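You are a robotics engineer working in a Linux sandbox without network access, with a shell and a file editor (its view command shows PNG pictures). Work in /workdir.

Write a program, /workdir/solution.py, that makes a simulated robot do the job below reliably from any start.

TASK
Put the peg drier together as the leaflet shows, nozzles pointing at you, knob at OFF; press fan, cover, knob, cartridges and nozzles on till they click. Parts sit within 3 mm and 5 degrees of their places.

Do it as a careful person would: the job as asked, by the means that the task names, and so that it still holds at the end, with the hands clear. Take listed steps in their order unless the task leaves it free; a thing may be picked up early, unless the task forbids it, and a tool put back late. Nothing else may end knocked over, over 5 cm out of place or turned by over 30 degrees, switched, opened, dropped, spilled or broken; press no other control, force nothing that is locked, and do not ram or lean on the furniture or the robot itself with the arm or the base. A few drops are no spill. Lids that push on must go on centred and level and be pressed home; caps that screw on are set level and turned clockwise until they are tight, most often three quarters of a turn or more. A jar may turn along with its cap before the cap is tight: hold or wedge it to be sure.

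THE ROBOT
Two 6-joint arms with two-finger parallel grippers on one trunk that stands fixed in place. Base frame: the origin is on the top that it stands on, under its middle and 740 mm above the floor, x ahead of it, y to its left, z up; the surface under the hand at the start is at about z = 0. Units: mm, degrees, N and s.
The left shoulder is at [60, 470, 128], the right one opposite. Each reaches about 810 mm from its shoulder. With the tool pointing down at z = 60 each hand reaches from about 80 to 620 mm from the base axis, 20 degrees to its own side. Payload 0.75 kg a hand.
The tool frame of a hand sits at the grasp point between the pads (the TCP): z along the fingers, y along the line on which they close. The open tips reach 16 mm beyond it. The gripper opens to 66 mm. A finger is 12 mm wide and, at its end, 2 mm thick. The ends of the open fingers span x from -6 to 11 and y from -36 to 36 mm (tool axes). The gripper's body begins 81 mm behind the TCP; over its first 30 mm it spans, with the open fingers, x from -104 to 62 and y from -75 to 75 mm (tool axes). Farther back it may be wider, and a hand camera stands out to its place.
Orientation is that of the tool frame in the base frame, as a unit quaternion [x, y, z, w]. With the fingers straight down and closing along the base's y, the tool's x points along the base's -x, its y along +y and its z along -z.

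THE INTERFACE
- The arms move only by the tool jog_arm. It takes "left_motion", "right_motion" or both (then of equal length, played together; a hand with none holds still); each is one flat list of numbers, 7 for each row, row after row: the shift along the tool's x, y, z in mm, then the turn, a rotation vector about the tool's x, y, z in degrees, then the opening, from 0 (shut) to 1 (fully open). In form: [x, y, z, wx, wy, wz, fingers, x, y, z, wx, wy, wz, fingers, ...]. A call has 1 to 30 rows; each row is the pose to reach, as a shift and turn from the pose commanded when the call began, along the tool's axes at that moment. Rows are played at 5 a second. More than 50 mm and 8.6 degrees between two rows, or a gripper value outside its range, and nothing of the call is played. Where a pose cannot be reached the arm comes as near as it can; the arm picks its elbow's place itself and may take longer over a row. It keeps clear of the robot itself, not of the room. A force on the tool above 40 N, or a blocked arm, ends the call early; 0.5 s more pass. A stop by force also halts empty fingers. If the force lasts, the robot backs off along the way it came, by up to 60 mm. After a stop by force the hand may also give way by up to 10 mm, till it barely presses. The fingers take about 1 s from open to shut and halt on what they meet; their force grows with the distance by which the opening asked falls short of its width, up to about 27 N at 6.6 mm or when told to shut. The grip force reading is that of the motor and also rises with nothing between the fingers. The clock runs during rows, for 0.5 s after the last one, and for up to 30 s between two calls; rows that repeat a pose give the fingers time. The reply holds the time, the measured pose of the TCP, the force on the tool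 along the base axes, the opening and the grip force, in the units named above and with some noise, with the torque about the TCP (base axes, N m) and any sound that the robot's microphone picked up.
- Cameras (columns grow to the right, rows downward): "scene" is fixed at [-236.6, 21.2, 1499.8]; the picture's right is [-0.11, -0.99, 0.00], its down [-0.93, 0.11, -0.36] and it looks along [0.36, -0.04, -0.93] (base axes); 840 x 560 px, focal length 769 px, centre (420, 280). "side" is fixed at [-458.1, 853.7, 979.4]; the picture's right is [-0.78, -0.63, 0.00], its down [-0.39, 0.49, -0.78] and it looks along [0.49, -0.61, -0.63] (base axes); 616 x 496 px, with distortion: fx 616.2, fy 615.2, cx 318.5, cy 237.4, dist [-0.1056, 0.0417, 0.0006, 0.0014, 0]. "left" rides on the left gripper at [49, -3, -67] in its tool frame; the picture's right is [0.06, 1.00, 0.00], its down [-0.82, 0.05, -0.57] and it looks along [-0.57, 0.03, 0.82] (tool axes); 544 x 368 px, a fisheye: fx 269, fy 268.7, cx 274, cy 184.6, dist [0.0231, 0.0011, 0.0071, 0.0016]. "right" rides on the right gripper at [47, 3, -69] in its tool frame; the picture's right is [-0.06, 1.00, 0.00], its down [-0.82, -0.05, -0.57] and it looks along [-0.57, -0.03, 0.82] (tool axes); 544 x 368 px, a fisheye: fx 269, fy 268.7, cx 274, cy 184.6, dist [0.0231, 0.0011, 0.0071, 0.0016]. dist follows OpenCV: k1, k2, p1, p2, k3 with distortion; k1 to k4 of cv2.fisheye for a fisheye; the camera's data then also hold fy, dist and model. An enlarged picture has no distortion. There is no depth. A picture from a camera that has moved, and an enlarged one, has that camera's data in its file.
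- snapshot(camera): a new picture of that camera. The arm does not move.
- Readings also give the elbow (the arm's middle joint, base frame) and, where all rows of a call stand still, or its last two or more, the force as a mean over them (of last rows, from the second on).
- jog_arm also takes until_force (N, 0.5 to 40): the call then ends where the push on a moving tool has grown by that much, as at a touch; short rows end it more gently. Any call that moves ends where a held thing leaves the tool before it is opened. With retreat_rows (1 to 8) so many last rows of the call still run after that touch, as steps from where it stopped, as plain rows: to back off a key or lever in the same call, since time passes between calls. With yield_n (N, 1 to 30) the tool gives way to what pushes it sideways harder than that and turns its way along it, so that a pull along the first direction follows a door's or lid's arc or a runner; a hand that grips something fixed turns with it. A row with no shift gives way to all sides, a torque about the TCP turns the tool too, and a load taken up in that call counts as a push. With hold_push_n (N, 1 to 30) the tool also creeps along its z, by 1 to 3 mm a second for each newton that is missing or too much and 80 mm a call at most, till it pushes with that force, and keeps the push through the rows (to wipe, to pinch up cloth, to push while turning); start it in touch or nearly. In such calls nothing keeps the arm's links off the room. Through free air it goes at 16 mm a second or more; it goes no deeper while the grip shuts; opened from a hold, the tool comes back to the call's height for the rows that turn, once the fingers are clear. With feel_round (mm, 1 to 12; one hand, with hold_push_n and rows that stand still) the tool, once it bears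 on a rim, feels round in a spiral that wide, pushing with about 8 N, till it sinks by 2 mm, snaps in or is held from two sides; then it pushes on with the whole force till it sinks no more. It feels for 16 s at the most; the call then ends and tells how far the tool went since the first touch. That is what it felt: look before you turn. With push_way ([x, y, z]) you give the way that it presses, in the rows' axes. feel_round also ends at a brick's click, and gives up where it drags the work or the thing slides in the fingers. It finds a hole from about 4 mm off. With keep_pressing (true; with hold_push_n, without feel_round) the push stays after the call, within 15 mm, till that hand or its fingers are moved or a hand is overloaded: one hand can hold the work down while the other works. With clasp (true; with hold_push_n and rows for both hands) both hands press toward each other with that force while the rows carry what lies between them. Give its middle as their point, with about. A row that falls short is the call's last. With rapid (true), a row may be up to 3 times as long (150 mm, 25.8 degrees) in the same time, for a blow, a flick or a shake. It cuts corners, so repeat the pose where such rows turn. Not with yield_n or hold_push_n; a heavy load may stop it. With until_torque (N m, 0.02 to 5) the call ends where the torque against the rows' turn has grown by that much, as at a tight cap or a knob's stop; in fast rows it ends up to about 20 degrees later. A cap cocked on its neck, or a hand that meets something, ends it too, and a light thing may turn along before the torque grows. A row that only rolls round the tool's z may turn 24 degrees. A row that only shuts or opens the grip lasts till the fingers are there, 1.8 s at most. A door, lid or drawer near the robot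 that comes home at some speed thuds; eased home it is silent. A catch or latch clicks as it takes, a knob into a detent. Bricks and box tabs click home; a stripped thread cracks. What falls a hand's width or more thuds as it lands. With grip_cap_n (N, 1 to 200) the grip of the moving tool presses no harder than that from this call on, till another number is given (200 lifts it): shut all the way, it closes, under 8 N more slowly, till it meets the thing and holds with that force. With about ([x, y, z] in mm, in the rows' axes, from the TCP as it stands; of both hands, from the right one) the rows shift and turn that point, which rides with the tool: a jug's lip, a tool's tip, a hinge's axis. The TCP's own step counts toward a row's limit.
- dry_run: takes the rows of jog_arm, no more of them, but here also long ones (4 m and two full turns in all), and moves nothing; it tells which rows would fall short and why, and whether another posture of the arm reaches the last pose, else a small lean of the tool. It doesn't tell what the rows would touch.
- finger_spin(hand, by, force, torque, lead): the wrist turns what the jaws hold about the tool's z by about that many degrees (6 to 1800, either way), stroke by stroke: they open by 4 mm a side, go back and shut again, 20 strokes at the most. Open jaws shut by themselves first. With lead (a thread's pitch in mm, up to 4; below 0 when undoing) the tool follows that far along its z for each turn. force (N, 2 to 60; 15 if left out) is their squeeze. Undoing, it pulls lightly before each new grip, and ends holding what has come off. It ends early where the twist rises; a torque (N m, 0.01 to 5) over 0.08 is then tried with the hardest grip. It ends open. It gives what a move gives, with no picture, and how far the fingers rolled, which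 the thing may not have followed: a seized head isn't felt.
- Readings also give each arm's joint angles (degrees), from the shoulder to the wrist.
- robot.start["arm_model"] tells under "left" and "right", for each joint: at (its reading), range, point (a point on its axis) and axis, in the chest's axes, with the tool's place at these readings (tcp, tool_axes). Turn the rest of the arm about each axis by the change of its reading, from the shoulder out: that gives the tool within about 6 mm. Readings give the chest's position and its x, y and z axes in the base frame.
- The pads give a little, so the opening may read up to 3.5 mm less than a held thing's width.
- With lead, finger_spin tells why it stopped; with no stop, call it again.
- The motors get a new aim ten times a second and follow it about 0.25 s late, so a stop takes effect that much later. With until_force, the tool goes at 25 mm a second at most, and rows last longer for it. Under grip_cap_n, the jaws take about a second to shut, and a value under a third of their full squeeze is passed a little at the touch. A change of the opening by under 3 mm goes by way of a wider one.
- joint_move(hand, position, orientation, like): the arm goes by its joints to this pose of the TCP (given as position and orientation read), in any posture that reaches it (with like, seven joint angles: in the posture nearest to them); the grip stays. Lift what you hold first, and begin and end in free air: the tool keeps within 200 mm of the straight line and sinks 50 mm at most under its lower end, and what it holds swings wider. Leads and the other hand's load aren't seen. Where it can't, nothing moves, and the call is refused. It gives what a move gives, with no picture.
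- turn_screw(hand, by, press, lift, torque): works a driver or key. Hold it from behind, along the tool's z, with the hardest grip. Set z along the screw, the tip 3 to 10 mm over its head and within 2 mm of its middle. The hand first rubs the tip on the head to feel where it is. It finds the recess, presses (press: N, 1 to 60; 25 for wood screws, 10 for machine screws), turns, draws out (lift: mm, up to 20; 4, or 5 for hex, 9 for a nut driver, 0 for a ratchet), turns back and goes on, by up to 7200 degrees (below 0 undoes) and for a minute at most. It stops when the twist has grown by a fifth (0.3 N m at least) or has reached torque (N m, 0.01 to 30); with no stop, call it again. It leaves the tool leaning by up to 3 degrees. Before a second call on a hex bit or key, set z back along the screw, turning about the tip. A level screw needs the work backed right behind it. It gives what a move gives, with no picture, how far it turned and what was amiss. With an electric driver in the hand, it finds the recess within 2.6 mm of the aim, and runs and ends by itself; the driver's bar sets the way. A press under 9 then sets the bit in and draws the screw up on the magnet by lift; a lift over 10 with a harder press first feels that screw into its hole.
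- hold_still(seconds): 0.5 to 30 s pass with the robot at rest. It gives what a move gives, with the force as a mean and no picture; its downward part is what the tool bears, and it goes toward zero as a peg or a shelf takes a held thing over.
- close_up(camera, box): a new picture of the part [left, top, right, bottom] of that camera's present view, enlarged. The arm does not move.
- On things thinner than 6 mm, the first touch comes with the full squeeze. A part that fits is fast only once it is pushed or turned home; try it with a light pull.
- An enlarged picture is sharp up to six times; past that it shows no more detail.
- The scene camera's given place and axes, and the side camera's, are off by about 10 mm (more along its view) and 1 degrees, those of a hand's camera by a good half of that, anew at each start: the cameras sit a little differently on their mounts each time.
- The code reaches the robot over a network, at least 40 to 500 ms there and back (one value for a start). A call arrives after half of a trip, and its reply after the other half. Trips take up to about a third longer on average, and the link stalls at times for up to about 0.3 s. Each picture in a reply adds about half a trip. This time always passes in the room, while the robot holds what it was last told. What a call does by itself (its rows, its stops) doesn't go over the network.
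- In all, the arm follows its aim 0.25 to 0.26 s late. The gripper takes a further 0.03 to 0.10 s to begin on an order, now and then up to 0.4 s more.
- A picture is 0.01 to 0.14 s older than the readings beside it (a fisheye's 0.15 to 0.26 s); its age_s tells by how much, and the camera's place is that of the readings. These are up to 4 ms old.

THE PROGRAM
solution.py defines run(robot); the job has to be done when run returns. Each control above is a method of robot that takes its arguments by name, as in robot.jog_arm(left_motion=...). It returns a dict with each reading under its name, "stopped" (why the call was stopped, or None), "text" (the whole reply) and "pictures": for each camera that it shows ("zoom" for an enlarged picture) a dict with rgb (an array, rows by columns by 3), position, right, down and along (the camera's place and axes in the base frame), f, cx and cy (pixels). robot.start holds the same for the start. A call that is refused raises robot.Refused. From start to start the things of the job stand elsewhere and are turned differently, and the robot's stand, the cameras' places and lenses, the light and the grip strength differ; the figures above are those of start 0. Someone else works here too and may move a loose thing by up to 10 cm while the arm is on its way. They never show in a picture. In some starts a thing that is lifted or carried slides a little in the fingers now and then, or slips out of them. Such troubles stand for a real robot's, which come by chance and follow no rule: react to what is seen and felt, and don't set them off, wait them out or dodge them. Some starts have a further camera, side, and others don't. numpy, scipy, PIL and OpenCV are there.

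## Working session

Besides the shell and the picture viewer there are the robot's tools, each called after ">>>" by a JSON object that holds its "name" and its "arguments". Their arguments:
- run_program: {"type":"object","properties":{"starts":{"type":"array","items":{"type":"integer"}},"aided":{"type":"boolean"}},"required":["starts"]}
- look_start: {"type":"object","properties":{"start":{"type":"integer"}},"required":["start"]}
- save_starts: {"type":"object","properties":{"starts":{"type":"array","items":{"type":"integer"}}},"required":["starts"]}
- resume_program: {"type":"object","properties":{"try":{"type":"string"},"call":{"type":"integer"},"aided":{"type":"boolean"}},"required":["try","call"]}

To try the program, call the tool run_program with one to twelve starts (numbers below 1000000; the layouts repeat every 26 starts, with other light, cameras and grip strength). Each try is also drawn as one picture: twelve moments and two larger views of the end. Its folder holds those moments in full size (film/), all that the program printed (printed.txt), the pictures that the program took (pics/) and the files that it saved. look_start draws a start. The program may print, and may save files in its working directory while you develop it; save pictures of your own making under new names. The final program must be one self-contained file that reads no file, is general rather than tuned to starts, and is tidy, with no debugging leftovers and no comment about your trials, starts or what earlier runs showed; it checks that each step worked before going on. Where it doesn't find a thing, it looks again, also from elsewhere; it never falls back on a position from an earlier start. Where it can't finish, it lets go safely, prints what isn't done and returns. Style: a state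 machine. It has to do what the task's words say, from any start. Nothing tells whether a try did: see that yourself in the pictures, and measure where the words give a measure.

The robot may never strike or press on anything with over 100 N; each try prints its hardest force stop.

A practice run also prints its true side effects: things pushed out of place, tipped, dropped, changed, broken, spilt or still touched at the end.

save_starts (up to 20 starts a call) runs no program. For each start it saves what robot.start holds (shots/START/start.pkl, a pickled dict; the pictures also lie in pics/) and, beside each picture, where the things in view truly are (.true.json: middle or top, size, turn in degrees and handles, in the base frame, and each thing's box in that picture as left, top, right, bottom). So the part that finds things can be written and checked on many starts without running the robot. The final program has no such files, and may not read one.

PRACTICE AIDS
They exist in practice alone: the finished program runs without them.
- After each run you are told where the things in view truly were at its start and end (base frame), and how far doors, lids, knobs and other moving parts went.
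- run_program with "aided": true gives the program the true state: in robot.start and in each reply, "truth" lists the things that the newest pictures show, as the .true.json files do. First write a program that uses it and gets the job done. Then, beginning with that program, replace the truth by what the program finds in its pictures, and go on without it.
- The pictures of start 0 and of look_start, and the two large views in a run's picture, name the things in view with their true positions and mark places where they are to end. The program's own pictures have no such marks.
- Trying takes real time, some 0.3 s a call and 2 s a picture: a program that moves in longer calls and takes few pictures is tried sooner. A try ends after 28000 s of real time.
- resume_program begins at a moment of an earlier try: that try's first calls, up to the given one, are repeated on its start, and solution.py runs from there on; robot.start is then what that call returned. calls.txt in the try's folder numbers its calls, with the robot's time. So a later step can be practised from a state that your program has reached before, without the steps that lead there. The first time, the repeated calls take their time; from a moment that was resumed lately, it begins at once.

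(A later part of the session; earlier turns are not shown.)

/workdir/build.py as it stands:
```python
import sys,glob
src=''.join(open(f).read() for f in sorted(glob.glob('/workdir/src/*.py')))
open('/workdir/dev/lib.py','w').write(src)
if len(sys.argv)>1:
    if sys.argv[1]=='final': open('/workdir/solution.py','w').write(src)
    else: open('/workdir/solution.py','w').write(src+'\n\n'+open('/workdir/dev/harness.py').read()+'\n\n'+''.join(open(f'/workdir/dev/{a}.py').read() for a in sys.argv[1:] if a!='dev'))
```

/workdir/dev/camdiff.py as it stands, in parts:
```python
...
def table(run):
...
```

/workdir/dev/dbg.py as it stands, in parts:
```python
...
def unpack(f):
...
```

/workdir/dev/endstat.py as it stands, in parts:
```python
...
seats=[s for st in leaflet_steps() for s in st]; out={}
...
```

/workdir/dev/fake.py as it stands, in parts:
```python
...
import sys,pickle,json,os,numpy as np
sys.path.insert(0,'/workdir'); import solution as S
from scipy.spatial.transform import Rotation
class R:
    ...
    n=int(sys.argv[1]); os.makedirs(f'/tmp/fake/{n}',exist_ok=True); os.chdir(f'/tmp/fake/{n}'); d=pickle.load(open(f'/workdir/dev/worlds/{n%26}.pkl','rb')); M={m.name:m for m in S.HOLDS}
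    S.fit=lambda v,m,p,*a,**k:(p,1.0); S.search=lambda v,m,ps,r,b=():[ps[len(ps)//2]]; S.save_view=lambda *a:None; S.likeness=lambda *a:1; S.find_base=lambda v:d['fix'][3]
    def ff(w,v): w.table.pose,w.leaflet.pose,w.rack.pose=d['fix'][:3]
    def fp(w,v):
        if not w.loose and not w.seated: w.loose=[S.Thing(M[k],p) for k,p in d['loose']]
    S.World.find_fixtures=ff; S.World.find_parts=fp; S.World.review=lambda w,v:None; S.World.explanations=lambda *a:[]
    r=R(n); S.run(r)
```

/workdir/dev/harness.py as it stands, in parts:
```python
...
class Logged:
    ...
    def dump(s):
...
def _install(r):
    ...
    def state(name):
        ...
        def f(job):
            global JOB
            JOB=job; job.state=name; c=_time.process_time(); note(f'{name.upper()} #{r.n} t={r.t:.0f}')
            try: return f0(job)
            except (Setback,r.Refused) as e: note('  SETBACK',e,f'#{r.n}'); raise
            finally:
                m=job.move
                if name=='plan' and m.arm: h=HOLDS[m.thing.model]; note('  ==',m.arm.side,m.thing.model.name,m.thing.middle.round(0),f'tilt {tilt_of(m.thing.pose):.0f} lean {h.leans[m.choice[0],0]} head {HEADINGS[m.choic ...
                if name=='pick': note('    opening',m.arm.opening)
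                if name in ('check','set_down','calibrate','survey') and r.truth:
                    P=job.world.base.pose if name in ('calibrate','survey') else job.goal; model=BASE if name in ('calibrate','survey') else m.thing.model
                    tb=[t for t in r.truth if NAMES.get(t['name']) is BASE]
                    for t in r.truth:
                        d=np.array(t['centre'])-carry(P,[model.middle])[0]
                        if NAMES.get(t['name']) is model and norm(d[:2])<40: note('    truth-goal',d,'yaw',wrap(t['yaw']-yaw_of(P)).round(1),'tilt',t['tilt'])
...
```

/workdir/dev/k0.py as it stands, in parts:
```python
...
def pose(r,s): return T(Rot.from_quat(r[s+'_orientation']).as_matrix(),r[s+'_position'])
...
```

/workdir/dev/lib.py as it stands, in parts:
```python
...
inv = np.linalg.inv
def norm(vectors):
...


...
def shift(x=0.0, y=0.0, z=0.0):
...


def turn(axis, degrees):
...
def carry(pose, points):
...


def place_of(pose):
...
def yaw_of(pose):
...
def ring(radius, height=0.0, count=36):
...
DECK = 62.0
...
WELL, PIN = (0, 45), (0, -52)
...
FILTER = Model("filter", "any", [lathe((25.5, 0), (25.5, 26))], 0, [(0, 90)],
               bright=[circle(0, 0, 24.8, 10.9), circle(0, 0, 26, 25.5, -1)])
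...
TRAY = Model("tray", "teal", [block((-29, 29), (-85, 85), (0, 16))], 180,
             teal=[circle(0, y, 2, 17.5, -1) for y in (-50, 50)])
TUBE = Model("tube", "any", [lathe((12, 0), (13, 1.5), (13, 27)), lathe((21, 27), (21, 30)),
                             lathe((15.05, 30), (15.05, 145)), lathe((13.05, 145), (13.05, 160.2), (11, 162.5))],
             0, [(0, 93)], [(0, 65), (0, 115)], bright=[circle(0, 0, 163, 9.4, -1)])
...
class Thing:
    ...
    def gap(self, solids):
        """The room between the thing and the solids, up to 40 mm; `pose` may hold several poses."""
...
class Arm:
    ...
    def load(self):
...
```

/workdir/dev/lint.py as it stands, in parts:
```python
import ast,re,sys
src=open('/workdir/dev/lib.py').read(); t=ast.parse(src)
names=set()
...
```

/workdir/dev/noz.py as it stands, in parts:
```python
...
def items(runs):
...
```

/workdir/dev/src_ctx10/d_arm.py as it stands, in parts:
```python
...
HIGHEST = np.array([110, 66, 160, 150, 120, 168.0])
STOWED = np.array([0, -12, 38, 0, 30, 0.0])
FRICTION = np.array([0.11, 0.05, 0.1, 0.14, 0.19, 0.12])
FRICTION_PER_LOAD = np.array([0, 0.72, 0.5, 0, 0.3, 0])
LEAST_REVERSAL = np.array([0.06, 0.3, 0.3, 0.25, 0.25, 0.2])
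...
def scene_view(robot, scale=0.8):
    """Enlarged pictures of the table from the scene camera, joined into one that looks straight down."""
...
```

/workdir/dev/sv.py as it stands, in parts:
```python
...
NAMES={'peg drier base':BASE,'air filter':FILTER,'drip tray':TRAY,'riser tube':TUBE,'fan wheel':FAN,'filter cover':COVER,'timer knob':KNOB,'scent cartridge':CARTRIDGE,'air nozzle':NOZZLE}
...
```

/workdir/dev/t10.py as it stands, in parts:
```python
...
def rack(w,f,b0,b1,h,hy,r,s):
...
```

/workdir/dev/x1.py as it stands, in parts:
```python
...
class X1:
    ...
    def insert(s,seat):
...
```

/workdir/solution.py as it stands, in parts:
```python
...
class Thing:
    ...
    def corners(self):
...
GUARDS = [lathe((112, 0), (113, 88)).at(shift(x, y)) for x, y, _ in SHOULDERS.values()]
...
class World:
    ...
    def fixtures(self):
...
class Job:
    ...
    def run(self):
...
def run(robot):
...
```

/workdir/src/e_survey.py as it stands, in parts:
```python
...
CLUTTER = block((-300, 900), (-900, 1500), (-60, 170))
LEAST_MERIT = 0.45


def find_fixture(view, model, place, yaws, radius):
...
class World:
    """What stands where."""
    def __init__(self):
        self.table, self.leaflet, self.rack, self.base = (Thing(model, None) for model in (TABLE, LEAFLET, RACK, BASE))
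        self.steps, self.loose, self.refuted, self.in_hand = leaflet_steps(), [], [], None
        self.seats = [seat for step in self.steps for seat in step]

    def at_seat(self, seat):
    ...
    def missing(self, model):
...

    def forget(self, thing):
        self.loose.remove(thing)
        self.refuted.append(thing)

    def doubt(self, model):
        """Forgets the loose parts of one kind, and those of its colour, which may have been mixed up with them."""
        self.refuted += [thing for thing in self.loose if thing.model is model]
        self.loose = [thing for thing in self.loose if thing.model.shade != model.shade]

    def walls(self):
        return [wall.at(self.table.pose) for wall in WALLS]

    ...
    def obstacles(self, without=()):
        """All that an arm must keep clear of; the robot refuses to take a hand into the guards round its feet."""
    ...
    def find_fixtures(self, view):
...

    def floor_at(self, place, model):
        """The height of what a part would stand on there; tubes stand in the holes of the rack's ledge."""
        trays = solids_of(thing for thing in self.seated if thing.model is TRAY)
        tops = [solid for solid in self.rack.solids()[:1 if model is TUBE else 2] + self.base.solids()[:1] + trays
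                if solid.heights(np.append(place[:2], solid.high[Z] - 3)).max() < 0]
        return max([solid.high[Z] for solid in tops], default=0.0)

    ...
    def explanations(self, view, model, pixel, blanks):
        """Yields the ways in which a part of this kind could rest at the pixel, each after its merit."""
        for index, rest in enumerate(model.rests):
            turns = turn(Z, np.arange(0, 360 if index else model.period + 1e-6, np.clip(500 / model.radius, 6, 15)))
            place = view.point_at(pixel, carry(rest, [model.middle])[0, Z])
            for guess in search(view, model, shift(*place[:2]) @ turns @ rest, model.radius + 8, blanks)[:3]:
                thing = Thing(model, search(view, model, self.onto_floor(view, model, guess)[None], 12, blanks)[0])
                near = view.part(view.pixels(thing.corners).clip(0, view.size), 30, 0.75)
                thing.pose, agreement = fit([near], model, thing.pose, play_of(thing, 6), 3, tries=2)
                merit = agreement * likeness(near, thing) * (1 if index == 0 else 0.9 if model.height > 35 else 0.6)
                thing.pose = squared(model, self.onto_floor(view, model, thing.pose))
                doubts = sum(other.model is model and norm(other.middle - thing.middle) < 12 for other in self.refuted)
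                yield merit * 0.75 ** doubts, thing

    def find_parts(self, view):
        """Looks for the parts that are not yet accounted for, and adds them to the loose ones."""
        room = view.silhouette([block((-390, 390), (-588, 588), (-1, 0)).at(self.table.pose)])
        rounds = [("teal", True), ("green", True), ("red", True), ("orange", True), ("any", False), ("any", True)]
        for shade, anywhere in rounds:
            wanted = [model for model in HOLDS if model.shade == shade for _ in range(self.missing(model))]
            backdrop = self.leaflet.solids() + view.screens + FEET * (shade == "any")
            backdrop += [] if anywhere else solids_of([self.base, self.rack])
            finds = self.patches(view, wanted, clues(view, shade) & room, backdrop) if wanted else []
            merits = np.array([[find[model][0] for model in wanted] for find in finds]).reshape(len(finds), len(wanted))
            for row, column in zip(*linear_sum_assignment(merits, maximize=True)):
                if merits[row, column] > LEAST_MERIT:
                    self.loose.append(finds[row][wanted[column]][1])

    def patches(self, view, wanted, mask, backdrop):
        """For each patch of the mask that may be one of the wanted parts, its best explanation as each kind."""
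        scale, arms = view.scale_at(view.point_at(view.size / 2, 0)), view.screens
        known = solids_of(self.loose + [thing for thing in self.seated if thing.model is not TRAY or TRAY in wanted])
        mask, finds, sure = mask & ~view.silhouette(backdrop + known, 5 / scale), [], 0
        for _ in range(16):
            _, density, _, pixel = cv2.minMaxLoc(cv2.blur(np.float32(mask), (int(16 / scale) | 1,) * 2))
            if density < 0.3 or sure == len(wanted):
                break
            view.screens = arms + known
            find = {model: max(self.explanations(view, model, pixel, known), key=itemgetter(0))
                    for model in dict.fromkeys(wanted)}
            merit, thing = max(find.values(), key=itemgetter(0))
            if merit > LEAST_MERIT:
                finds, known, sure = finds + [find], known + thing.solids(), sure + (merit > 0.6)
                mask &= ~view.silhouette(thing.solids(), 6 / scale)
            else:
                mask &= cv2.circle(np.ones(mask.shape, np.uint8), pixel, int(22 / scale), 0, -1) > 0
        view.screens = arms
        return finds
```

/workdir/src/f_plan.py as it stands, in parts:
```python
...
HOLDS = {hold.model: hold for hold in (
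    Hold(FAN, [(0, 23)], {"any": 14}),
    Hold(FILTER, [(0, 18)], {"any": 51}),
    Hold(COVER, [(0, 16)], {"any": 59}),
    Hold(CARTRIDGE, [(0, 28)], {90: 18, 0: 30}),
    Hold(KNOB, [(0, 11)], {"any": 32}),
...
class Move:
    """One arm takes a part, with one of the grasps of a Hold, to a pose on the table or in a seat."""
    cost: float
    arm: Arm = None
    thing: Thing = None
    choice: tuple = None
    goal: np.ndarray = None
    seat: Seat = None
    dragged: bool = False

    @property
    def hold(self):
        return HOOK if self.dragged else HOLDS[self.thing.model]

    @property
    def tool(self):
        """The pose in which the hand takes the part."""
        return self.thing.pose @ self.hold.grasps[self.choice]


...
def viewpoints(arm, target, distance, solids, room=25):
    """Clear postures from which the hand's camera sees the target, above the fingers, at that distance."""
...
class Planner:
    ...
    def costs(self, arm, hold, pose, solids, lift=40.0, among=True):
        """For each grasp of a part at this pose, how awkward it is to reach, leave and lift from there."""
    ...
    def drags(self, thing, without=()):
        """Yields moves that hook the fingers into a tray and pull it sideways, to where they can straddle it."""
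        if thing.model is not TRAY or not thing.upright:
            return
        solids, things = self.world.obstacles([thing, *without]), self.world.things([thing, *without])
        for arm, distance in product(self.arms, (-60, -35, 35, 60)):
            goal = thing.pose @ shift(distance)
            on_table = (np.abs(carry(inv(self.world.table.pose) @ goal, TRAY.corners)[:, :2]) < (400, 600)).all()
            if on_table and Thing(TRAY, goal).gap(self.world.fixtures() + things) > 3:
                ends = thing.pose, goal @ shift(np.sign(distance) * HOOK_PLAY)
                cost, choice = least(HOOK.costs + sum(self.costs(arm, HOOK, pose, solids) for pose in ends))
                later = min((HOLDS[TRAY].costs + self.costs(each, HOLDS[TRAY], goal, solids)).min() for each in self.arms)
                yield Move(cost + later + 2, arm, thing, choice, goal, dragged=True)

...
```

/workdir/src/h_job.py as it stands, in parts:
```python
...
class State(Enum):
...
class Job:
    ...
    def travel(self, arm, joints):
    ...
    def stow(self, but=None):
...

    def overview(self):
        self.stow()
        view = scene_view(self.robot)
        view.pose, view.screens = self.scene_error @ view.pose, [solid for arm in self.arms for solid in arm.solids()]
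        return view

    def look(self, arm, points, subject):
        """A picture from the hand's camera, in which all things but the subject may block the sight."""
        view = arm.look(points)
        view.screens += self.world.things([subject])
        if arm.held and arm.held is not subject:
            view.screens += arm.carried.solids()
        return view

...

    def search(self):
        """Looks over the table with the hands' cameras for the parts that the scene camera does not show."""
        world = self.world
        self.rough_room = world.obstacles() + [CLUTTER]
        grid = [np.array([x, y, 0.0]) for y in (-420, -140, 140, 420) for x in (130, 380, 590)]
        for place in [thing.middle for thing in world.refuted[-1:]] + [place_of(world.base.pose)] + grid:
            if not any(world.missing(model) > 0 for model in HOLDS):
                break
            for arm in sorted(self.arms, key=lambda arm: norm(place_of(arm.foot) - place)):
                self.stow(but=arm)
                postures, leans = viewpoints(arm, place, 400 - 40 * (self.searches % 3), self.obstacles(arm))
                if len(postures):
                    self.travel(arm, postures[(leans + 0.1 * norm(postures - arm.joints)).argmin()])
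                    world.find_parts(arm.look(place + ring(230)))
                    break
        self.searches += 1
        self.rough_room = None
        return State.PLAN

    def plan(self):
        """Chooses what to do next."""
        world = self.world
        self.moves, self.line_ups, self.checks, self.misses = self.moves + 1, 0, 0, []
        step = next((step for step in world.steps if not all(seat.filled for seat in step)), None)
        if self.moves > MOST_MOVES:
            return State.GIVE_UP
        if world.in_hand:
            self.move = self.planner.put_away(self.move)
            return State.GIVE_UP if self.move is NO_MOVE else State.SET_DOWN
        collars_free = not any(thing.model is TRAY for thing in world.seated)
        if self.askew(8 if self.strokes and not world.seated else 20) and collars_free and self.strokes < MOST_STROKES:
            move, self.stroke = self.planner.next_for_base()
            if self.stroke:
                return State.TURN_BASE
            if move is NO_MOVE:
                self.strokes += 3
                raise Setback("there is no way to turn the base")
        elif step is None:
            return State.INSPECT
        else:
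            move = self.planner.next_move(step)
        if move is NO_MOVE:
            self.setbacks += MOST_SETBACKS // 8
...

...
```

```bash
cd /workdir; export OMP_NUM_THREADS=1; cat > /tmp/e1.py <<'E'
import sys; sys.path.insert(0,'/workdir/dev'); from ed import sub
sub('src/e_survey.py','''LEAST_MERIT = 0.45
''','''LEAST_MERIT = 0.45
CAUTION = 0.15
''')
sub('src/e_survey.py','''        self.seats = [seat for step in self.steps for seat in step]
''','''        self.seats, self.caution = [seat for step in self.steps for seat in step], CAUTION
''')
sub('src/e_survey.py','''    def forget(self, thing):''','''    @property
    def complete(self):
        return all(self.missing(model) <= 0 for model in HOLDS)

    def forget(self, thing):''')
sub('src/e_survey.py','''        """Forgets the loose parts of one kind, and those of its colour, which may have been mixed up with them."""
        self.refuted += [thing for thing in self.loose if thing.model is model]
        self.loose = [thing for thing in self.loose if thing.model.shade != model.shade]
''','''        """Forgets the loose parts of one kind or on the base, and those of their colours, which may be mixed up."""
        doubted = [thing for thing in self.loose if thing.model is model or thing.gap(self.base.solids()) < 1]
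        shades = {model.shade} | {thing.model.shade for thing in doubted}
        self.refuted, self.loose = self.refuted + doubted, [t for t in self.loose if t.model.shade not in shades]
''')
sub('src/e_survey.py','''    def find_parts(self, view):''','''    def best_explanation(self, view, model, pixel, blanks):
        """Marks the merit down for look-alikes: straight edges pass for a lying tube, the empty well for a filter."""
        merit, thing = max(self.explanations(view, model, pixel, blanks), key=itemgetter(0))
        in_well = norm(carry(inv(self.base.pose), [thing.middle])[0, :2] - WELL) < 25 and not self.seats[0].filled
        suspicion = 1 + 3 * in_well if model is FILTER else model is TUBE and not thing.upright
        return merit - self.caution * suspicion, thing

    def find_parts(self, view):''')
sub('src/e_survey.py','''            find = {model: max(self.explanations(view, model, pixel, known), key=itemgetter(0))
                    for model in dict.fromkeys(wanted)}
''','''            find = {model: self.best_explanation(view, model, pixel, known) for model in dict.fromkeys(wanted)}
''')
sub('src/d_arm.py','''STOWED = np.array([0, -12, 38, 0, 30, 0.0])
''','''STOWED = np.array([0, -12, 38, 0, 30, 0.0])
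SWUNG_IN = {"left": np.array([-60, 25, 30, 0, 20, 0.0]), "right": np.array([60, 25, 30, 0, 20, 0.0])}
''')
sub('src/h_job.py','''    def overview(self):
        self.stow()
        view = scene_view(self.robot)
''','''    def overview(self, swung=None):
        """A view from the scene camera, with the arms stowed or with one swung in to show what it hid."""
        self.stow(but=swung)
        if swung:
            self.travel(swung, SWUNG_IN[swung.side])
        view = scene_view(self.robot)
''')
sub('src/h_job.py','''    def look(self, arm, points, subject):''','''    def further_views(self):
        """Yields views from above with each arm swung in, then from the hands' cameras all over the table."""
        world, eye = self.world, self.robot.start["pictures"]["scene"]["position"]
        for arm in sorted(self.arms, key=lambda arm: norm(place_of(arm.foot) - eye)):
            yield self.overview(arm)
        grid = [np.array([x, y, 0.0]) for y in (-420, -140, 140, 420) for x in (130, 380, 590)]
        for place in [thing.middle for thing in world.refuted[-1:]] + [place_of(world.base.pose)] + grid:
            for arm in sorted(self.arms, key=lambda arm: norm(place_of(arm.foot) - place)):
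                self.stow(but=arm)
                postures, leans = viewpoints(arm, place, 400 - 40 * (self.searches % 3), self.obstacles(arm))
                if len(postures):
                    self.travel(arm, postures[(leans + 0.1 * norm(postures - arm.joints)).argmin()])
                    yield arm.look(place + ring(230))
                    break

    def look(self, arm, points, subject):''')
s=open('src/h_job.py').read()
a=s.index('    def search(self):'); b=s.index('    def plan(self):')
s=s[:a]+'''    def search(self):
        """Looks from elsewhere for the parts that are missing; it takes weaker signs after each search in vain."""
        world, views = self.world, self.further_views()
        self.rough_room = world.obstacles() + [CLUTTER]
        while not world.complete and (view := next(views, None)):
            world.find_parts(view)
        self.searches = 0 if world.complete else self.searches + 1
        world.caution, self.rough_room = CAUTION / (1 + self.searches ** 2), None
        return State.PLAN

'''+s[b:]
open('src/h_job.py','w').write(s)
sub('src/f_plan.py','''                later = min((HOLDS[TRAY].costs + self.costs(each, HOLDS[TRAY], goal, solids)).min() for each in self.arms)
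''','''                later = min((hold.costs + self.costs(each, hold, goal, solids)).min() for each in self.arms)
''')
sub('src/f_plan.py','''        solids, things = self.world.obstacles([thing, *without]), self.world.things([thing, *without])
''','''        hold, without = HOLDS[TRAY], [thing, *without]
        solids, things = self.world.obstacles(without), self.world.things(without)
''')
sub('src/h_job.py','''                self.strokes += 3
''','''                self.strokes += 3
                world.doubt(FILTER)
''')
E
python /tmp/e1.py; python build.py dev; python dev/lint.py | tail -3; ls dev/worlds; cat dev/sv.py; cat dev/dbg.py | head -60
```

```text
unused survey
unused turn_base
2202 lines
10.pkl
11.pkl
14.pkl
16.pkl
17.pkl
18.pkl
2.pkl
23.pkl
24.pkl
25.pkl
5.pkl
9.pkl
"""re-run the first survey of saved runs and compare with the truth"""
import sys,glob,json,time; sys.path.insert(0,'/workdir/dev')
from dbg import *; import lib
from calls import load
NAMES={'peg drier base':BASE,'air filter':FILTER,'drip tray':TRAY,'riser tube':TUBE,'fan wheel':FAN,'filter cover':COVER,'timer knob':KNOB,'scent cartridge':CARTRIDGE,'air nozzle':NOZZLE}
np.set_printoptions(precision=0)
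def one(run,verbose=False):
    f=sorted(glob.glob(f'/workdir/runs/{run}/fits/*_survey.pkl'))[0]; v=unpack(f); w=World(); w.base.pose=v.items[-1][1]; w.find_fixtures(v)
    st=run.split('start')[1]; tr=json.load(open(glob.glob(f'/workdir/shots/{int(st)%26}/pics/*scene*.true.json')[0])); tr=tr if isinstance(tr,list) else tr['things']
    p0=World.patches; M={}
    def p1(s,*a):
        r=p0(s,*a)
        for fd in r:
            for m,(me,t) in fd.items(): M[id(t)]=(me,{k.name[:3]:round(x[0],2) for k,x in fd.items()})
        keep.append(r); return r
    keep=[]; World.patches=p1; t=time.time(); w.find_parts(v); World.patches=p0; out=[]
    for th in w.loose:
        c=[x for x in tr if NAMES.get(x['name']) is th.model]; x=min(c,key=lambda x:norm(np.array(x['centre'])-th.middle)); d=th.middle-x['centre']
        bad=norm(d[:2])>16 or abs(d[2])>9 or abs(tilt_of(th.pose)-x['tilt'])>20
        if bad and th.model is NOZZLE and norm(d)>40 and M[id(th)][0]>.7: bad=False
        if bad or verbose or M[id(th)][0]<.62: out.append(f"\n   {'BAD' if bad else ''} {th.model.name} {th.middle} d{d} tilt {tilt_of(th.pose):.0f}/{x['tilt']} {M[id(th)][1]}")
    print(run,f'{time.time()-t:.1f}s missing',[m.name for m in HOLDS if w.missing(m)],''.join(out))
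if __name__=='__main__':
    for run in sys.argv[1:]: one(run)
from lib import *
import pickle
np.set_printoptions(linewidth=200,suppress=True,precision=2)
def draw(view,items,k=1,crop=False,text=''):
    im=(view.rgb*150).clip(0,255).astype('u1')[...,::-1].copy(); allp=[]
    if k!=1: im=cv2.resize(im,None,fx=k,fy=k,interpolation=cv2.INTER_CUBIC)
    for model,pose in items:
        m=match_edges(view,model,pose,1.0)
        for r in m:
            p=(view.pixels(r[:3])+.5)*k-.5; good=abs(r[6])<np.hypot(.5,r[8]) and r[7]>.3; allp.append(p)
            cv2.circle(im,(int(p[0]*16),int(p[1]*16)),16,(0,255,0) if good else (0,0,255),-1,cv2.LINE_AA,4)
    if crop and allp:
        a=np.array(allp); c=(a.min(0)+a.max(0))/2; h=(a.max(0)-a.min(0)).max()*.6+5
        im=cv2.warpAffine(im,np.array([[1,0,h-c[0]],[0,1,h-c[1]]])*crop/(2*h),(crop,crop),flags=cv2.INTER_LINEAR)
    if text: cv2.putText(im,text,(4,16),0,.5,(0,255,255),1,cv2.LINE_AA)
    return im
def sheet(ims,cols,name='/workdir/v/a.png'):
    h=max(i.shape[0] for i in ims); w=max(i.shape[1] for i in ims)
    ims=[np.pad(i,((0,h-i.shape[0]),(0,w-i.shape[1]),(0,0))) for i in ims]; ims+=[ims[0]*0]*(-len(ims)%cols)
    cv2.imwrite(name,np.vstack([np.hstack(ims[j:j+cols]) for j in range(0,len(ims),cols)]))

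def unpack(f):
    d=pickle.load(open(f,'rb')) if isinstance(f,str) else f; rgb=d['rgb'].astype('f4')/100 if 'rgb' in d else (lambda a:(a/np.float32(140)+np.float32(1e-3))*(a.max(2,keepdims=True)>2))(cv2.imdecode(d['jpg'],1))
    v=View(rgb,d['f'],d['centre'],d['pose'],[Solid(c,p.astype(float)) for c,p in d['screens']]); v.items=d.get('items'); return v
def image(v): return (v.rgb*150).clip(0,255).astype('u1')[...,::-1].copy()
def runfile(n,name):
    import glob; return sorted(glob.glob(f'/workdir/runs/*_start{n}/fits/*_{name}.pkl'))
```

```bash
cd /workdir; export OMP_NUM_THREADS=1; cat > /tmp/e2.py <<'E'
import sys; sys.path.insert(0,'/workdir/dev'); from ed import sub
s=open('src/e_survey.py').read()
a=s.index('    def doubt(self'); b=s.index('    def walls(self')
s=s[:a]+'''    def doubt(self, *models):
        """Forgets the loose parts of these kinds or on the base, and those of their colours, which may be mixed up."""
        doubted = [thing for thing in self.loose if thing.model in models or self.floor_at(thing.middle) >= DECK]
        shades = {model.shade for model in models} | {thing.model.shade for thing in doubted}
        self.refuted += doubted
        self.loose = [thing for thing in self.loose if thing.model.shade not in shades]

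'''+s[b:]
open('src/e_survey.py','w').write(s)
sub('src/e_survey.py','def floor_at(self, place, model):','def floor_at(self, place, model=None):')
sub('src/e_survey.py','yield merit * 0.75 ** doubts, thing','yield merit * (1 - 1.7 * self.caution) ** doubts, thing')
sub('src/h_job.py','world.doubt(FILTER)','world.doubt()')
E
python /tmp/e2.py; python build.py dev; python dev/lint.py | tail -2
cat > dev/mkworld.py <<'E'
import sys,glob,json,os; sys.path.insert(0,'/workdir/dev')
from dbg import *
from sv import NAMES
M={m.name:m for m in HOLDS}
for n in range(26):
    if os.path.exists(f'/workdir/dev/worlds/{n}.pkl'): continue
    runs=[d for d in sorted(glob.glob('/workdir/runs/0*_start*'))[::-1] if int(d.split('start')[1])%26==n and glob.glob(d+'/fits/*_survey.pkl')]
    if not runs: print(n,'no run'); continue
    f=sorted(glob.glob(runs[0]+'/fits/*_survey.pkl'))[0]; v=unpack(f); w=World(); w.base.pose=v.items[-1][1]; w.find_fixtures(v); w.find_parts(v)
    tr=json.load(open(glob.glob(f'/workdir/shots/{n}/pics/*scene*.true.json')[0])); tr=tr if isinstance(tr,list) else tr['things']
    add=[]
    for x in tr:
        m=NAMES.get(x['name'])
        if m in HOLDS and not any(t.model is m and norm(t.middle-x['centre'])<35 for t in w.loose):
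            add.append((m.name,x['centre'],x['tilt']))
            if x['tilt']<5: w.loose.append(Thing(m,shift(*x['centre'])@turn(Z,x['yaw'])@shift(*-m.middle)))
    print(n,runs[0][14:],'added',add,'missing',{m.name:w.missing(m) for m in HOLDS if w.missing(m)},flush=True)
    pickle.dump(dict(fix=(w.table.pose,w.leaflet.pose,w.rack.pose,w.base.pose),loose=[(t.model.name,t.pose) for t in w.loose]),open(f'/workdir/dev/worlds/{n}.pkl','wb'))
E
timeout 560 python dev/mkworld.py
```

```text
unused turn_base
2203 lines
0 023_start52 added [] missing {}
1 no run
3 023_start55 added [] missing {}
4 024_start134 added [] missing {}
6 023_start58 added [] missing {}
7 023_start59 added [] missing {}
8 024_start138 added [('tube', [343.0, -527.0, 82.0], 0), ('cartridge', [546.0, -510.0, 20.0], 0)] missing {}
12 024_start142 added [] missing {}
13 no run
15 024_start145 added [('tube', [371.0, -568.0, 82.0], 0)] missing {}
19 023_start71 added [] missing {}
20 024_start150 added [('cartridge', [325.0, -476.0, 20.0], 0)] missing {'nozzle': 1}
21 024_start151 added [] missing {}
22 023_start74 added [] missing {}
```

```bash
cd /workdir; export OMP_NUM_THREADS=1; rm dev/worlds/20.pkl; sed -i "s|if int(d.split('start')\[1\])%26==n and|if 'start150' not in d and int(d.split('start')[1])%26==n and|" dev/mkworld.py; python dev/mkworld.py; sed -i 's/h=HOLDS\[m.thing.model\]; note/h=m.hold; note/; s/'"'seat' if m.seat else 'table'/'seat' if m.seat else 'drag' if m.dragged else 'table'/" dev/harness.py; python build.py dev; (for n in 12 20; do echo $n $(python dev/fake.py $n 2>&1 | tail -5); done) & (for n in 14 17; do echo $n $(python dev/fake.py $n 2>&1 | tail -5); done); wait
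```

```text
1 no run
13 no run
20 022_start20 added [] missing {}
14 The drier is put together. calls 760 t=943 cpu=26 setbacks 0
12 The drier is put together. calls 786 t=1017 cpu=30 setbacks 0
20 The drier is put together. calls 891 t=1172 cpu=36 setbacks 0
17 The drier is put together. calls 941 t=1236 cpu=47 setbacks 0
```

```bash
cd /workdir; grep -h '==' /tmp/fake/12/log.txt | cut -c1-130; echo; grep -h '==' /tmp/fake/20/log.txt | cut -c1-130 | head -12; python - <<'E'
import sys,glob; sys.path.insert(0,'dev')
from dbg import *
fs=sorted(glob.glob('runs/024_start147/fits/*_survey.pkl'))
for f in fs:
    d=pickle.load(open(f,'rb'))
    if len(d['jpg'])>2e5: print(f[-16:],[(k,place_of(p).round(),round(yaw_of(p))) for k,p in d['items'] if k in('tray','base')])
E
```

```text
  == right fan [216.  72.  16.] tilt 0 lean 12 head 300.0 cost -0.4 seat [  0.  45. -20.] cpu 0.2
  == left filter [270. 255.  13.] tilt 0 lean 25 head 255.0 cost 1.8 seat [ 0. 45. -7.] cpu 0.2
  == left cover [366. 429.  12.] tilt 0 lean -25 head 90.0 cost 1.1 seat [ 0. 45.  0.] cpu 0.1
  == right cartridge [ 541. -279.   20.] tilt 0 lean 25 head 180.0 cost -0.7 seat [-58.1  -4.5   0. ] cpu 0.3
  == right cartridge [ 309. -390.   20.] tilt 0 lean 0 head 270.0 cost -1.5 seat [58.1 -4.5  0. ] cpu 0.2
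  == right knob [ 214. -218.   10.] tilt 0 lean 0 head 255.0 cost 0.7 seat [  0. -52.   0.] cpu 0.3
  == left tray [472. 330.   8.] tilt 0 lean 12 head 270.0 cost 3.4 seat [-120.    0.    0.] cpu 0.9
  == left tray [446. 183.   8.] tilt 0 lean 0 head 210.0 cost 16.0 drag [449.5 242.6   0.1] cpu 1.8
  == left tray [449. 243.   8.] tilt 0 lean 0 head 270.0 cost 11.0 table [185.  90.   0.] cpu 4.4
  == right tray [185.  90.   8.] tilt 0 lean 12 head 90.0 cost 3.5 seat [120.   0.   0.] cpu 0.7
  == left tube [123. -47.  81.] tilt 0 lean -25 head 240.0 cost -2.3 seat [-120.   50.  -20.] cpu 2.0
  == right tube [ 210. -327.   81.] tilt 0 lean -12 head 105.0 cost -2.6 seat [120.  50. -20.] cpu 1.9
  == right tube [ 294. -586.   81.] tilt 0 lean -35 head 270.0 cost -0.6 seat [-120.  -50.  -20.] cpu 1.3
  == right tube [ 104. -319.   81.] tilt 0 lean -25 head 180.0 cost -2.0 seat [120. -50. -20.] cpu 0.6
  == right nozzle [ 280. -309.   43.] tilt 0 lean -12 head 240.0 cost 2.6 table [200. -30.   0.] cpu 1.5
  == left nozzle [203. -20.  43.] tilt 0 lean -25 head 75.0 cost -1.7 seat [-120.   50.  125.] cpu 0.6
  == right nozzle [ 372. -320.   51.] tilt 0 lean -25 head 75.0 cost -1.0 seat [120.  50. 125.] cpu 0.5
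  == right nozzle [ 376. -384.   51.] tilt 0 lean -12 head 105.0 cost 2.5 table [200. -30.   0.] cpu 1.5
  == left nozzle [195. -21.  43.] tilt 0 lean -12 head 75.0 cost -2.1 seat [-120.  -50.  125.] cpu 0.4
  == right nozzle [ 313. -555.   16.] tilt 88 lean 60 head 15.0 cost 15.3 seat [120. -50. 125.] cpu 0.8
  == right nozzle [ 313. -555.   16.] tilt 88 lean 60 head 15.0 cost 15.3 seat [120. -50. 125.] cpu 0.8
  == right nozzle [ 330. -153.  230.] tilt 0 lean 60 head 15.0 cost 15.3 seat [120. -50. 125.] cpu 0.0

  == left tray [372. 109.   8.] tilt 0 lean 0 head 270.0 cost 4.5 table [425. 300.   0.] cpu 1.8
  == left tray [425. 300.   8.] tilt 0 lean 0 head 270.0 cost 4.5 table [425. 300.   0.] cpu 0.9
  == left fan [196. 135.  16.] tilt 0 lean 25 head 225.0 cost 0.0 seat [  0.  45. -20.] cpu 0.2
  == left filter [288. 224.  13.] tilt 0 lean 25 head 30.0 cost 0.7 seat [ 0. 45. -7.] cpu 0.2
  == left cover [143. 249.  12.] tilt 0 lean 25 head 285.0 cost -0.3 seat [ 0. 45.  0.] cpu 0.1
  == right cartridge [ 327. -478.   20.] tilt 0 lean -25 head 270.0 cost -0.2 seat [-58.1  -4.5   0. ] cpu 0.3
  == right cartridge [ 179. -402.   20.] tilt 1 lean 12 head 270.0 cost 2.2 seat [58.1 -4.5  0. ] cpu 0.2
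  == right knob [  85. -142.   10.] tilt 0 lean 0 head 240.0 cost 0.8 seat [  0. -52.   0.] cpu 0.3
  == left tray [321. 376.   8.] tilt 0 lean 0 head 270.0 cost 10.9 table [140.  75.   0.] cpu 6.3
  == right tray [140.  75.   8.] tilt 0 lean 12 head 270.0 cost 3.5 seat [120.   0.   0.] cpu 1.3
  == left tray [425. 300.   8.] tilt 0 lean 12 head 270.0 cost 3.5 seat [-120.    0.    0.] cpu 0.4
  == right tube [ 683. -379.   81.] tilt 1 lean -48 head 45.0 cost 2.4 seat [-120.   50.  -20.] cpu 2.2
/0078_survey.pkl [('tray', array([540., 338.,   0.]), 71), ('tray', array([418., 157.,   0.]), 91), ('base', array([332., -17.,  62.]), 4)]
/0100_survey.pkl [('tray', array([540., 338.,   0.]), 71), ('tray', array([353., 123.,   0.]), 97), ('base', array([332., -17.,  62.]), 4)]
/0199_survey.pkl [('tray', array([540., 338.,   0.]), 71), ('tray', array([353., 123.,   0.]), 97), ('base', array([332., -17.,  62.]), 4)]
/0214_survey.pkl [('tray', array([540., 338.,   0.]), 71), ('tray', array([353., 123.,   0.]), 97), ('base', array([332., -17.,  62.]), 4)]
/0230_survey.pkl [('tray', array([540., 338.,   0.]), 71), ('tray', array([353., 123.,   0.]), 97), ('base', array([332., -17.,  62.]), 4)]
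/0744_survey.pkl [('tray', array([353., 123.,   0.]), 97), ('base', array([332., -17.,  62.]), 4)]
/0755_survey.pkl [('base', array([332., -17.,  62.]), 4)]
/0771_survey.pkl [('base', array([332., -17.,  62.]), 4)]
/0836_survey.pkl [('base', array([332., -17.,  62.]), 4)]
/0898_survey.pkl [('base', array([332., -17.,  62.]), 4)]
```

```bash
cd /workdir; export OMP_NUM_THREADS=1; cp dev/worlds/17.pkl dev/worlds/17_orig.pkl; python - <<'E'
import sys,glob; sys.path.insert(0,'dev')
from dbg import *
d=pickle.load(open('dev/worlds/17.pkl','rb'))
p=[p for k,p in pickle.load(open('runs/024_start147/fits/0100_survey.pkl','rb'))['items'] if k=='tray'][1]
i=min([i for i,(k,q) in enumerate(d['loose']) if k=='tray'],key=lambda i:norm(place_of(d['loose'][i][1])-place_of(p)))
d['loose'][i]=('tray',p); pickle.dump(d,open('dev/worlds/17.pkl','wb'))
E
(for n in 17 8; do echo $n $(python dev/fake.py $n 2>&1 | tail -5); done) & (for n in 15 21; do echo $n $(python dev/fake.py $n 2>&1 | tail -5); done); wait; grep -h '==\|TURN_B\|SETB' /tmp/fake/17/log.txt | cut -c1-130 | head -12
```

```text
15 The drier is put together. calls 762 t=970 cpu=27 setbacks 0
17 The drier is put together. calls 951 t=1249 cpu=54 setbacks 0
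21 The drier is put together. calls 765 t=944 cpu=31 setbacks 0
8 The drier is put together. calls 805 t=1027 cpu=34 setbacks 0
  == left tray [353. 123.   8.] tilt 0 lean 0 head 180.0 cost 5.4 drag [348.7 157.7   0.1] cpu 1.3
  == left tray [349. 158.   8.] tilt 0 lean 0 head 270.0 cost 4.5 table [515. 480.   0.] cpu 1.6
  == left filter [230. 190.  13.] tilt 0 lean 0 head 210.0 cost 1.5 table [365. 405.   0.] cpu 1.4
  == left filter [365. 405.  13.] tilt 0 lean 0 head 210.0 cost 1.5 table [365. 405.   0.] cpu 0.9
TURN_BASE #131 t=199
  == left fan [365. 266.  16.] tilt 0 lean 0 head 45.0 cost -1.1 seat [  0.  45. -20.] cpu 0.2
  == left filter [365. 405.  13.] tilt 0 lean 0 head 0.0 cost -0.4 seat [ 0. 45. -7.] cpu 0.2
  == left cover [105. 213.  12.] tilt 0 lean 0 head 195.0 cost -1.3 seat [ 0. 45.  0.] cpu 0.2
  == right cartridge [ 236. -454.   20.] tilt 0 lean 0 head 270.0 cost -1.6 seat [58.1 -4.5  0. ] cpu 0.4
  == right tube [ 664. -314.   81.] tilt 0 lean -35 head 15.0 cost 1.9 table [  80. -135.    0.] cpu 2.6
  == right cartridge [ 600. -269.   20.] tilt 0 lean 25 head 180.0 cost -0.1 seat [-58.1  -4.5   0. ] cpu 0.2
  == right knob [ 226. -314.   10.] tilt 0 lean 0 head 105.0 cost 1.1 seat [  0. -52.   0.] cpu 0.4
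```

```bash
cd /workdir; export OMP_NUM_THREADS=1; cp dev/worlds/17_orig.pkl dev/worlds/17.pkl; rm dev/worlds/17_orig.pkl; python - <<'E'
import sys; sys.path.insert(0,'dev'); from ed import sub
sub('dev/fake.py',"sys.path.insert(0,'/workdir'); import solution as S","sys.path.insert(0,os.environ.get('SOL','/workdir')); import solution as S")
sub('dev/fake.py',"    S.fit=lambda","""    if n>=26:
        rng=np.random.default_rng(n); w=S.World(); w.table.pose,w.leaflet.pose,w.rack.pose,w.base.pose=d['fix']; w.loose=[S.Thing(M[k],p) for k,p in d['loose']]
        for i in rng.permutation(len(w.loose))[:6]:
            t=w.loose[i]
            if t.corners[:,2].min()>5 or not t.upright: continue
            for _ in range(30):
                a=rng.uniform(0,6.283); P=S.shift(*(rng.uniform(40,100)*np.array([np.cos(a),np.sin(a)])))@t.pose@S.turn(2,rng.uniform(-20,20))
                if t.model.lies and rng.random()<.15: P=S.shift(*P[:2,3])@S.turn(2,rng.uniform(0,360))@t.model.lies[rng.integers(len(t.model.lies))]
                u=S.Thing(t.model,P)
                if u.gap(w.fixtures()+w.things([t]))>5 and (abs(S.carry(S.inv(w.table.pose),u.corners)[:,:2])<(395,595)).all(): t.pose=P; break
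        d['loose']=[(t.model.name,t.pose) for t in w.loose]; pickle.dump(d,open('world.pkl','wb'))
    S.fit=lambda""")
sub('dev/fake.py',"r=R(n); S.run(r)","r=R(n%26); S.run(r)")
sub('dev/fake.py',"""        if not w.loose and not w.seated: w.loose=[S.Thing(M[k],p) for k,p in d['loose']]""","""        if not w.loose and not w.seated and not lost: w.loose=[S.Thing(M[k],p) for k,p in d['loose']]
        w.loose+=lost; lost.clear()
    lost=[]; d0=S.World.doubt
    def doubt(w,*m):
        b=list(w.loose); d0(w,*m); lost.extend(t for t in b if t not in w.loose)
    S.World.doubt=doubt""")
E
mkdir -p /tmp/fuzz; cp solution.py /tmp/fuzz/; cat > dev/fuzz.sh <<'E'
export OMP_NUM_THREADS=1 SOL=/tmp/fuzz
for n in $(seq $1 $2); do m=$((n%26)); if [ $m != 1 -a $m != 13 ]; then echo $n $(nice -n 19 timeout 1500 python /workdir/dev/fake.py $n 2>&1 | tail -4); fi; done
E
(nohup bash dev/fuzz.sh 26 103 > /tmp/fuzz/out1.txt 2>&1 &) ; sleep 100; cat /tmp/fuzz/out1.txt
```

```text
26 The drier is put together. calls 829 t=1076 cpu=29 setbacks 0
28 The drier is put together. calls 851 t=1092 cpu=44 setbacks 0
29 The drier is put together. calls 770 t=987 cpu=26 setbacks 0
```

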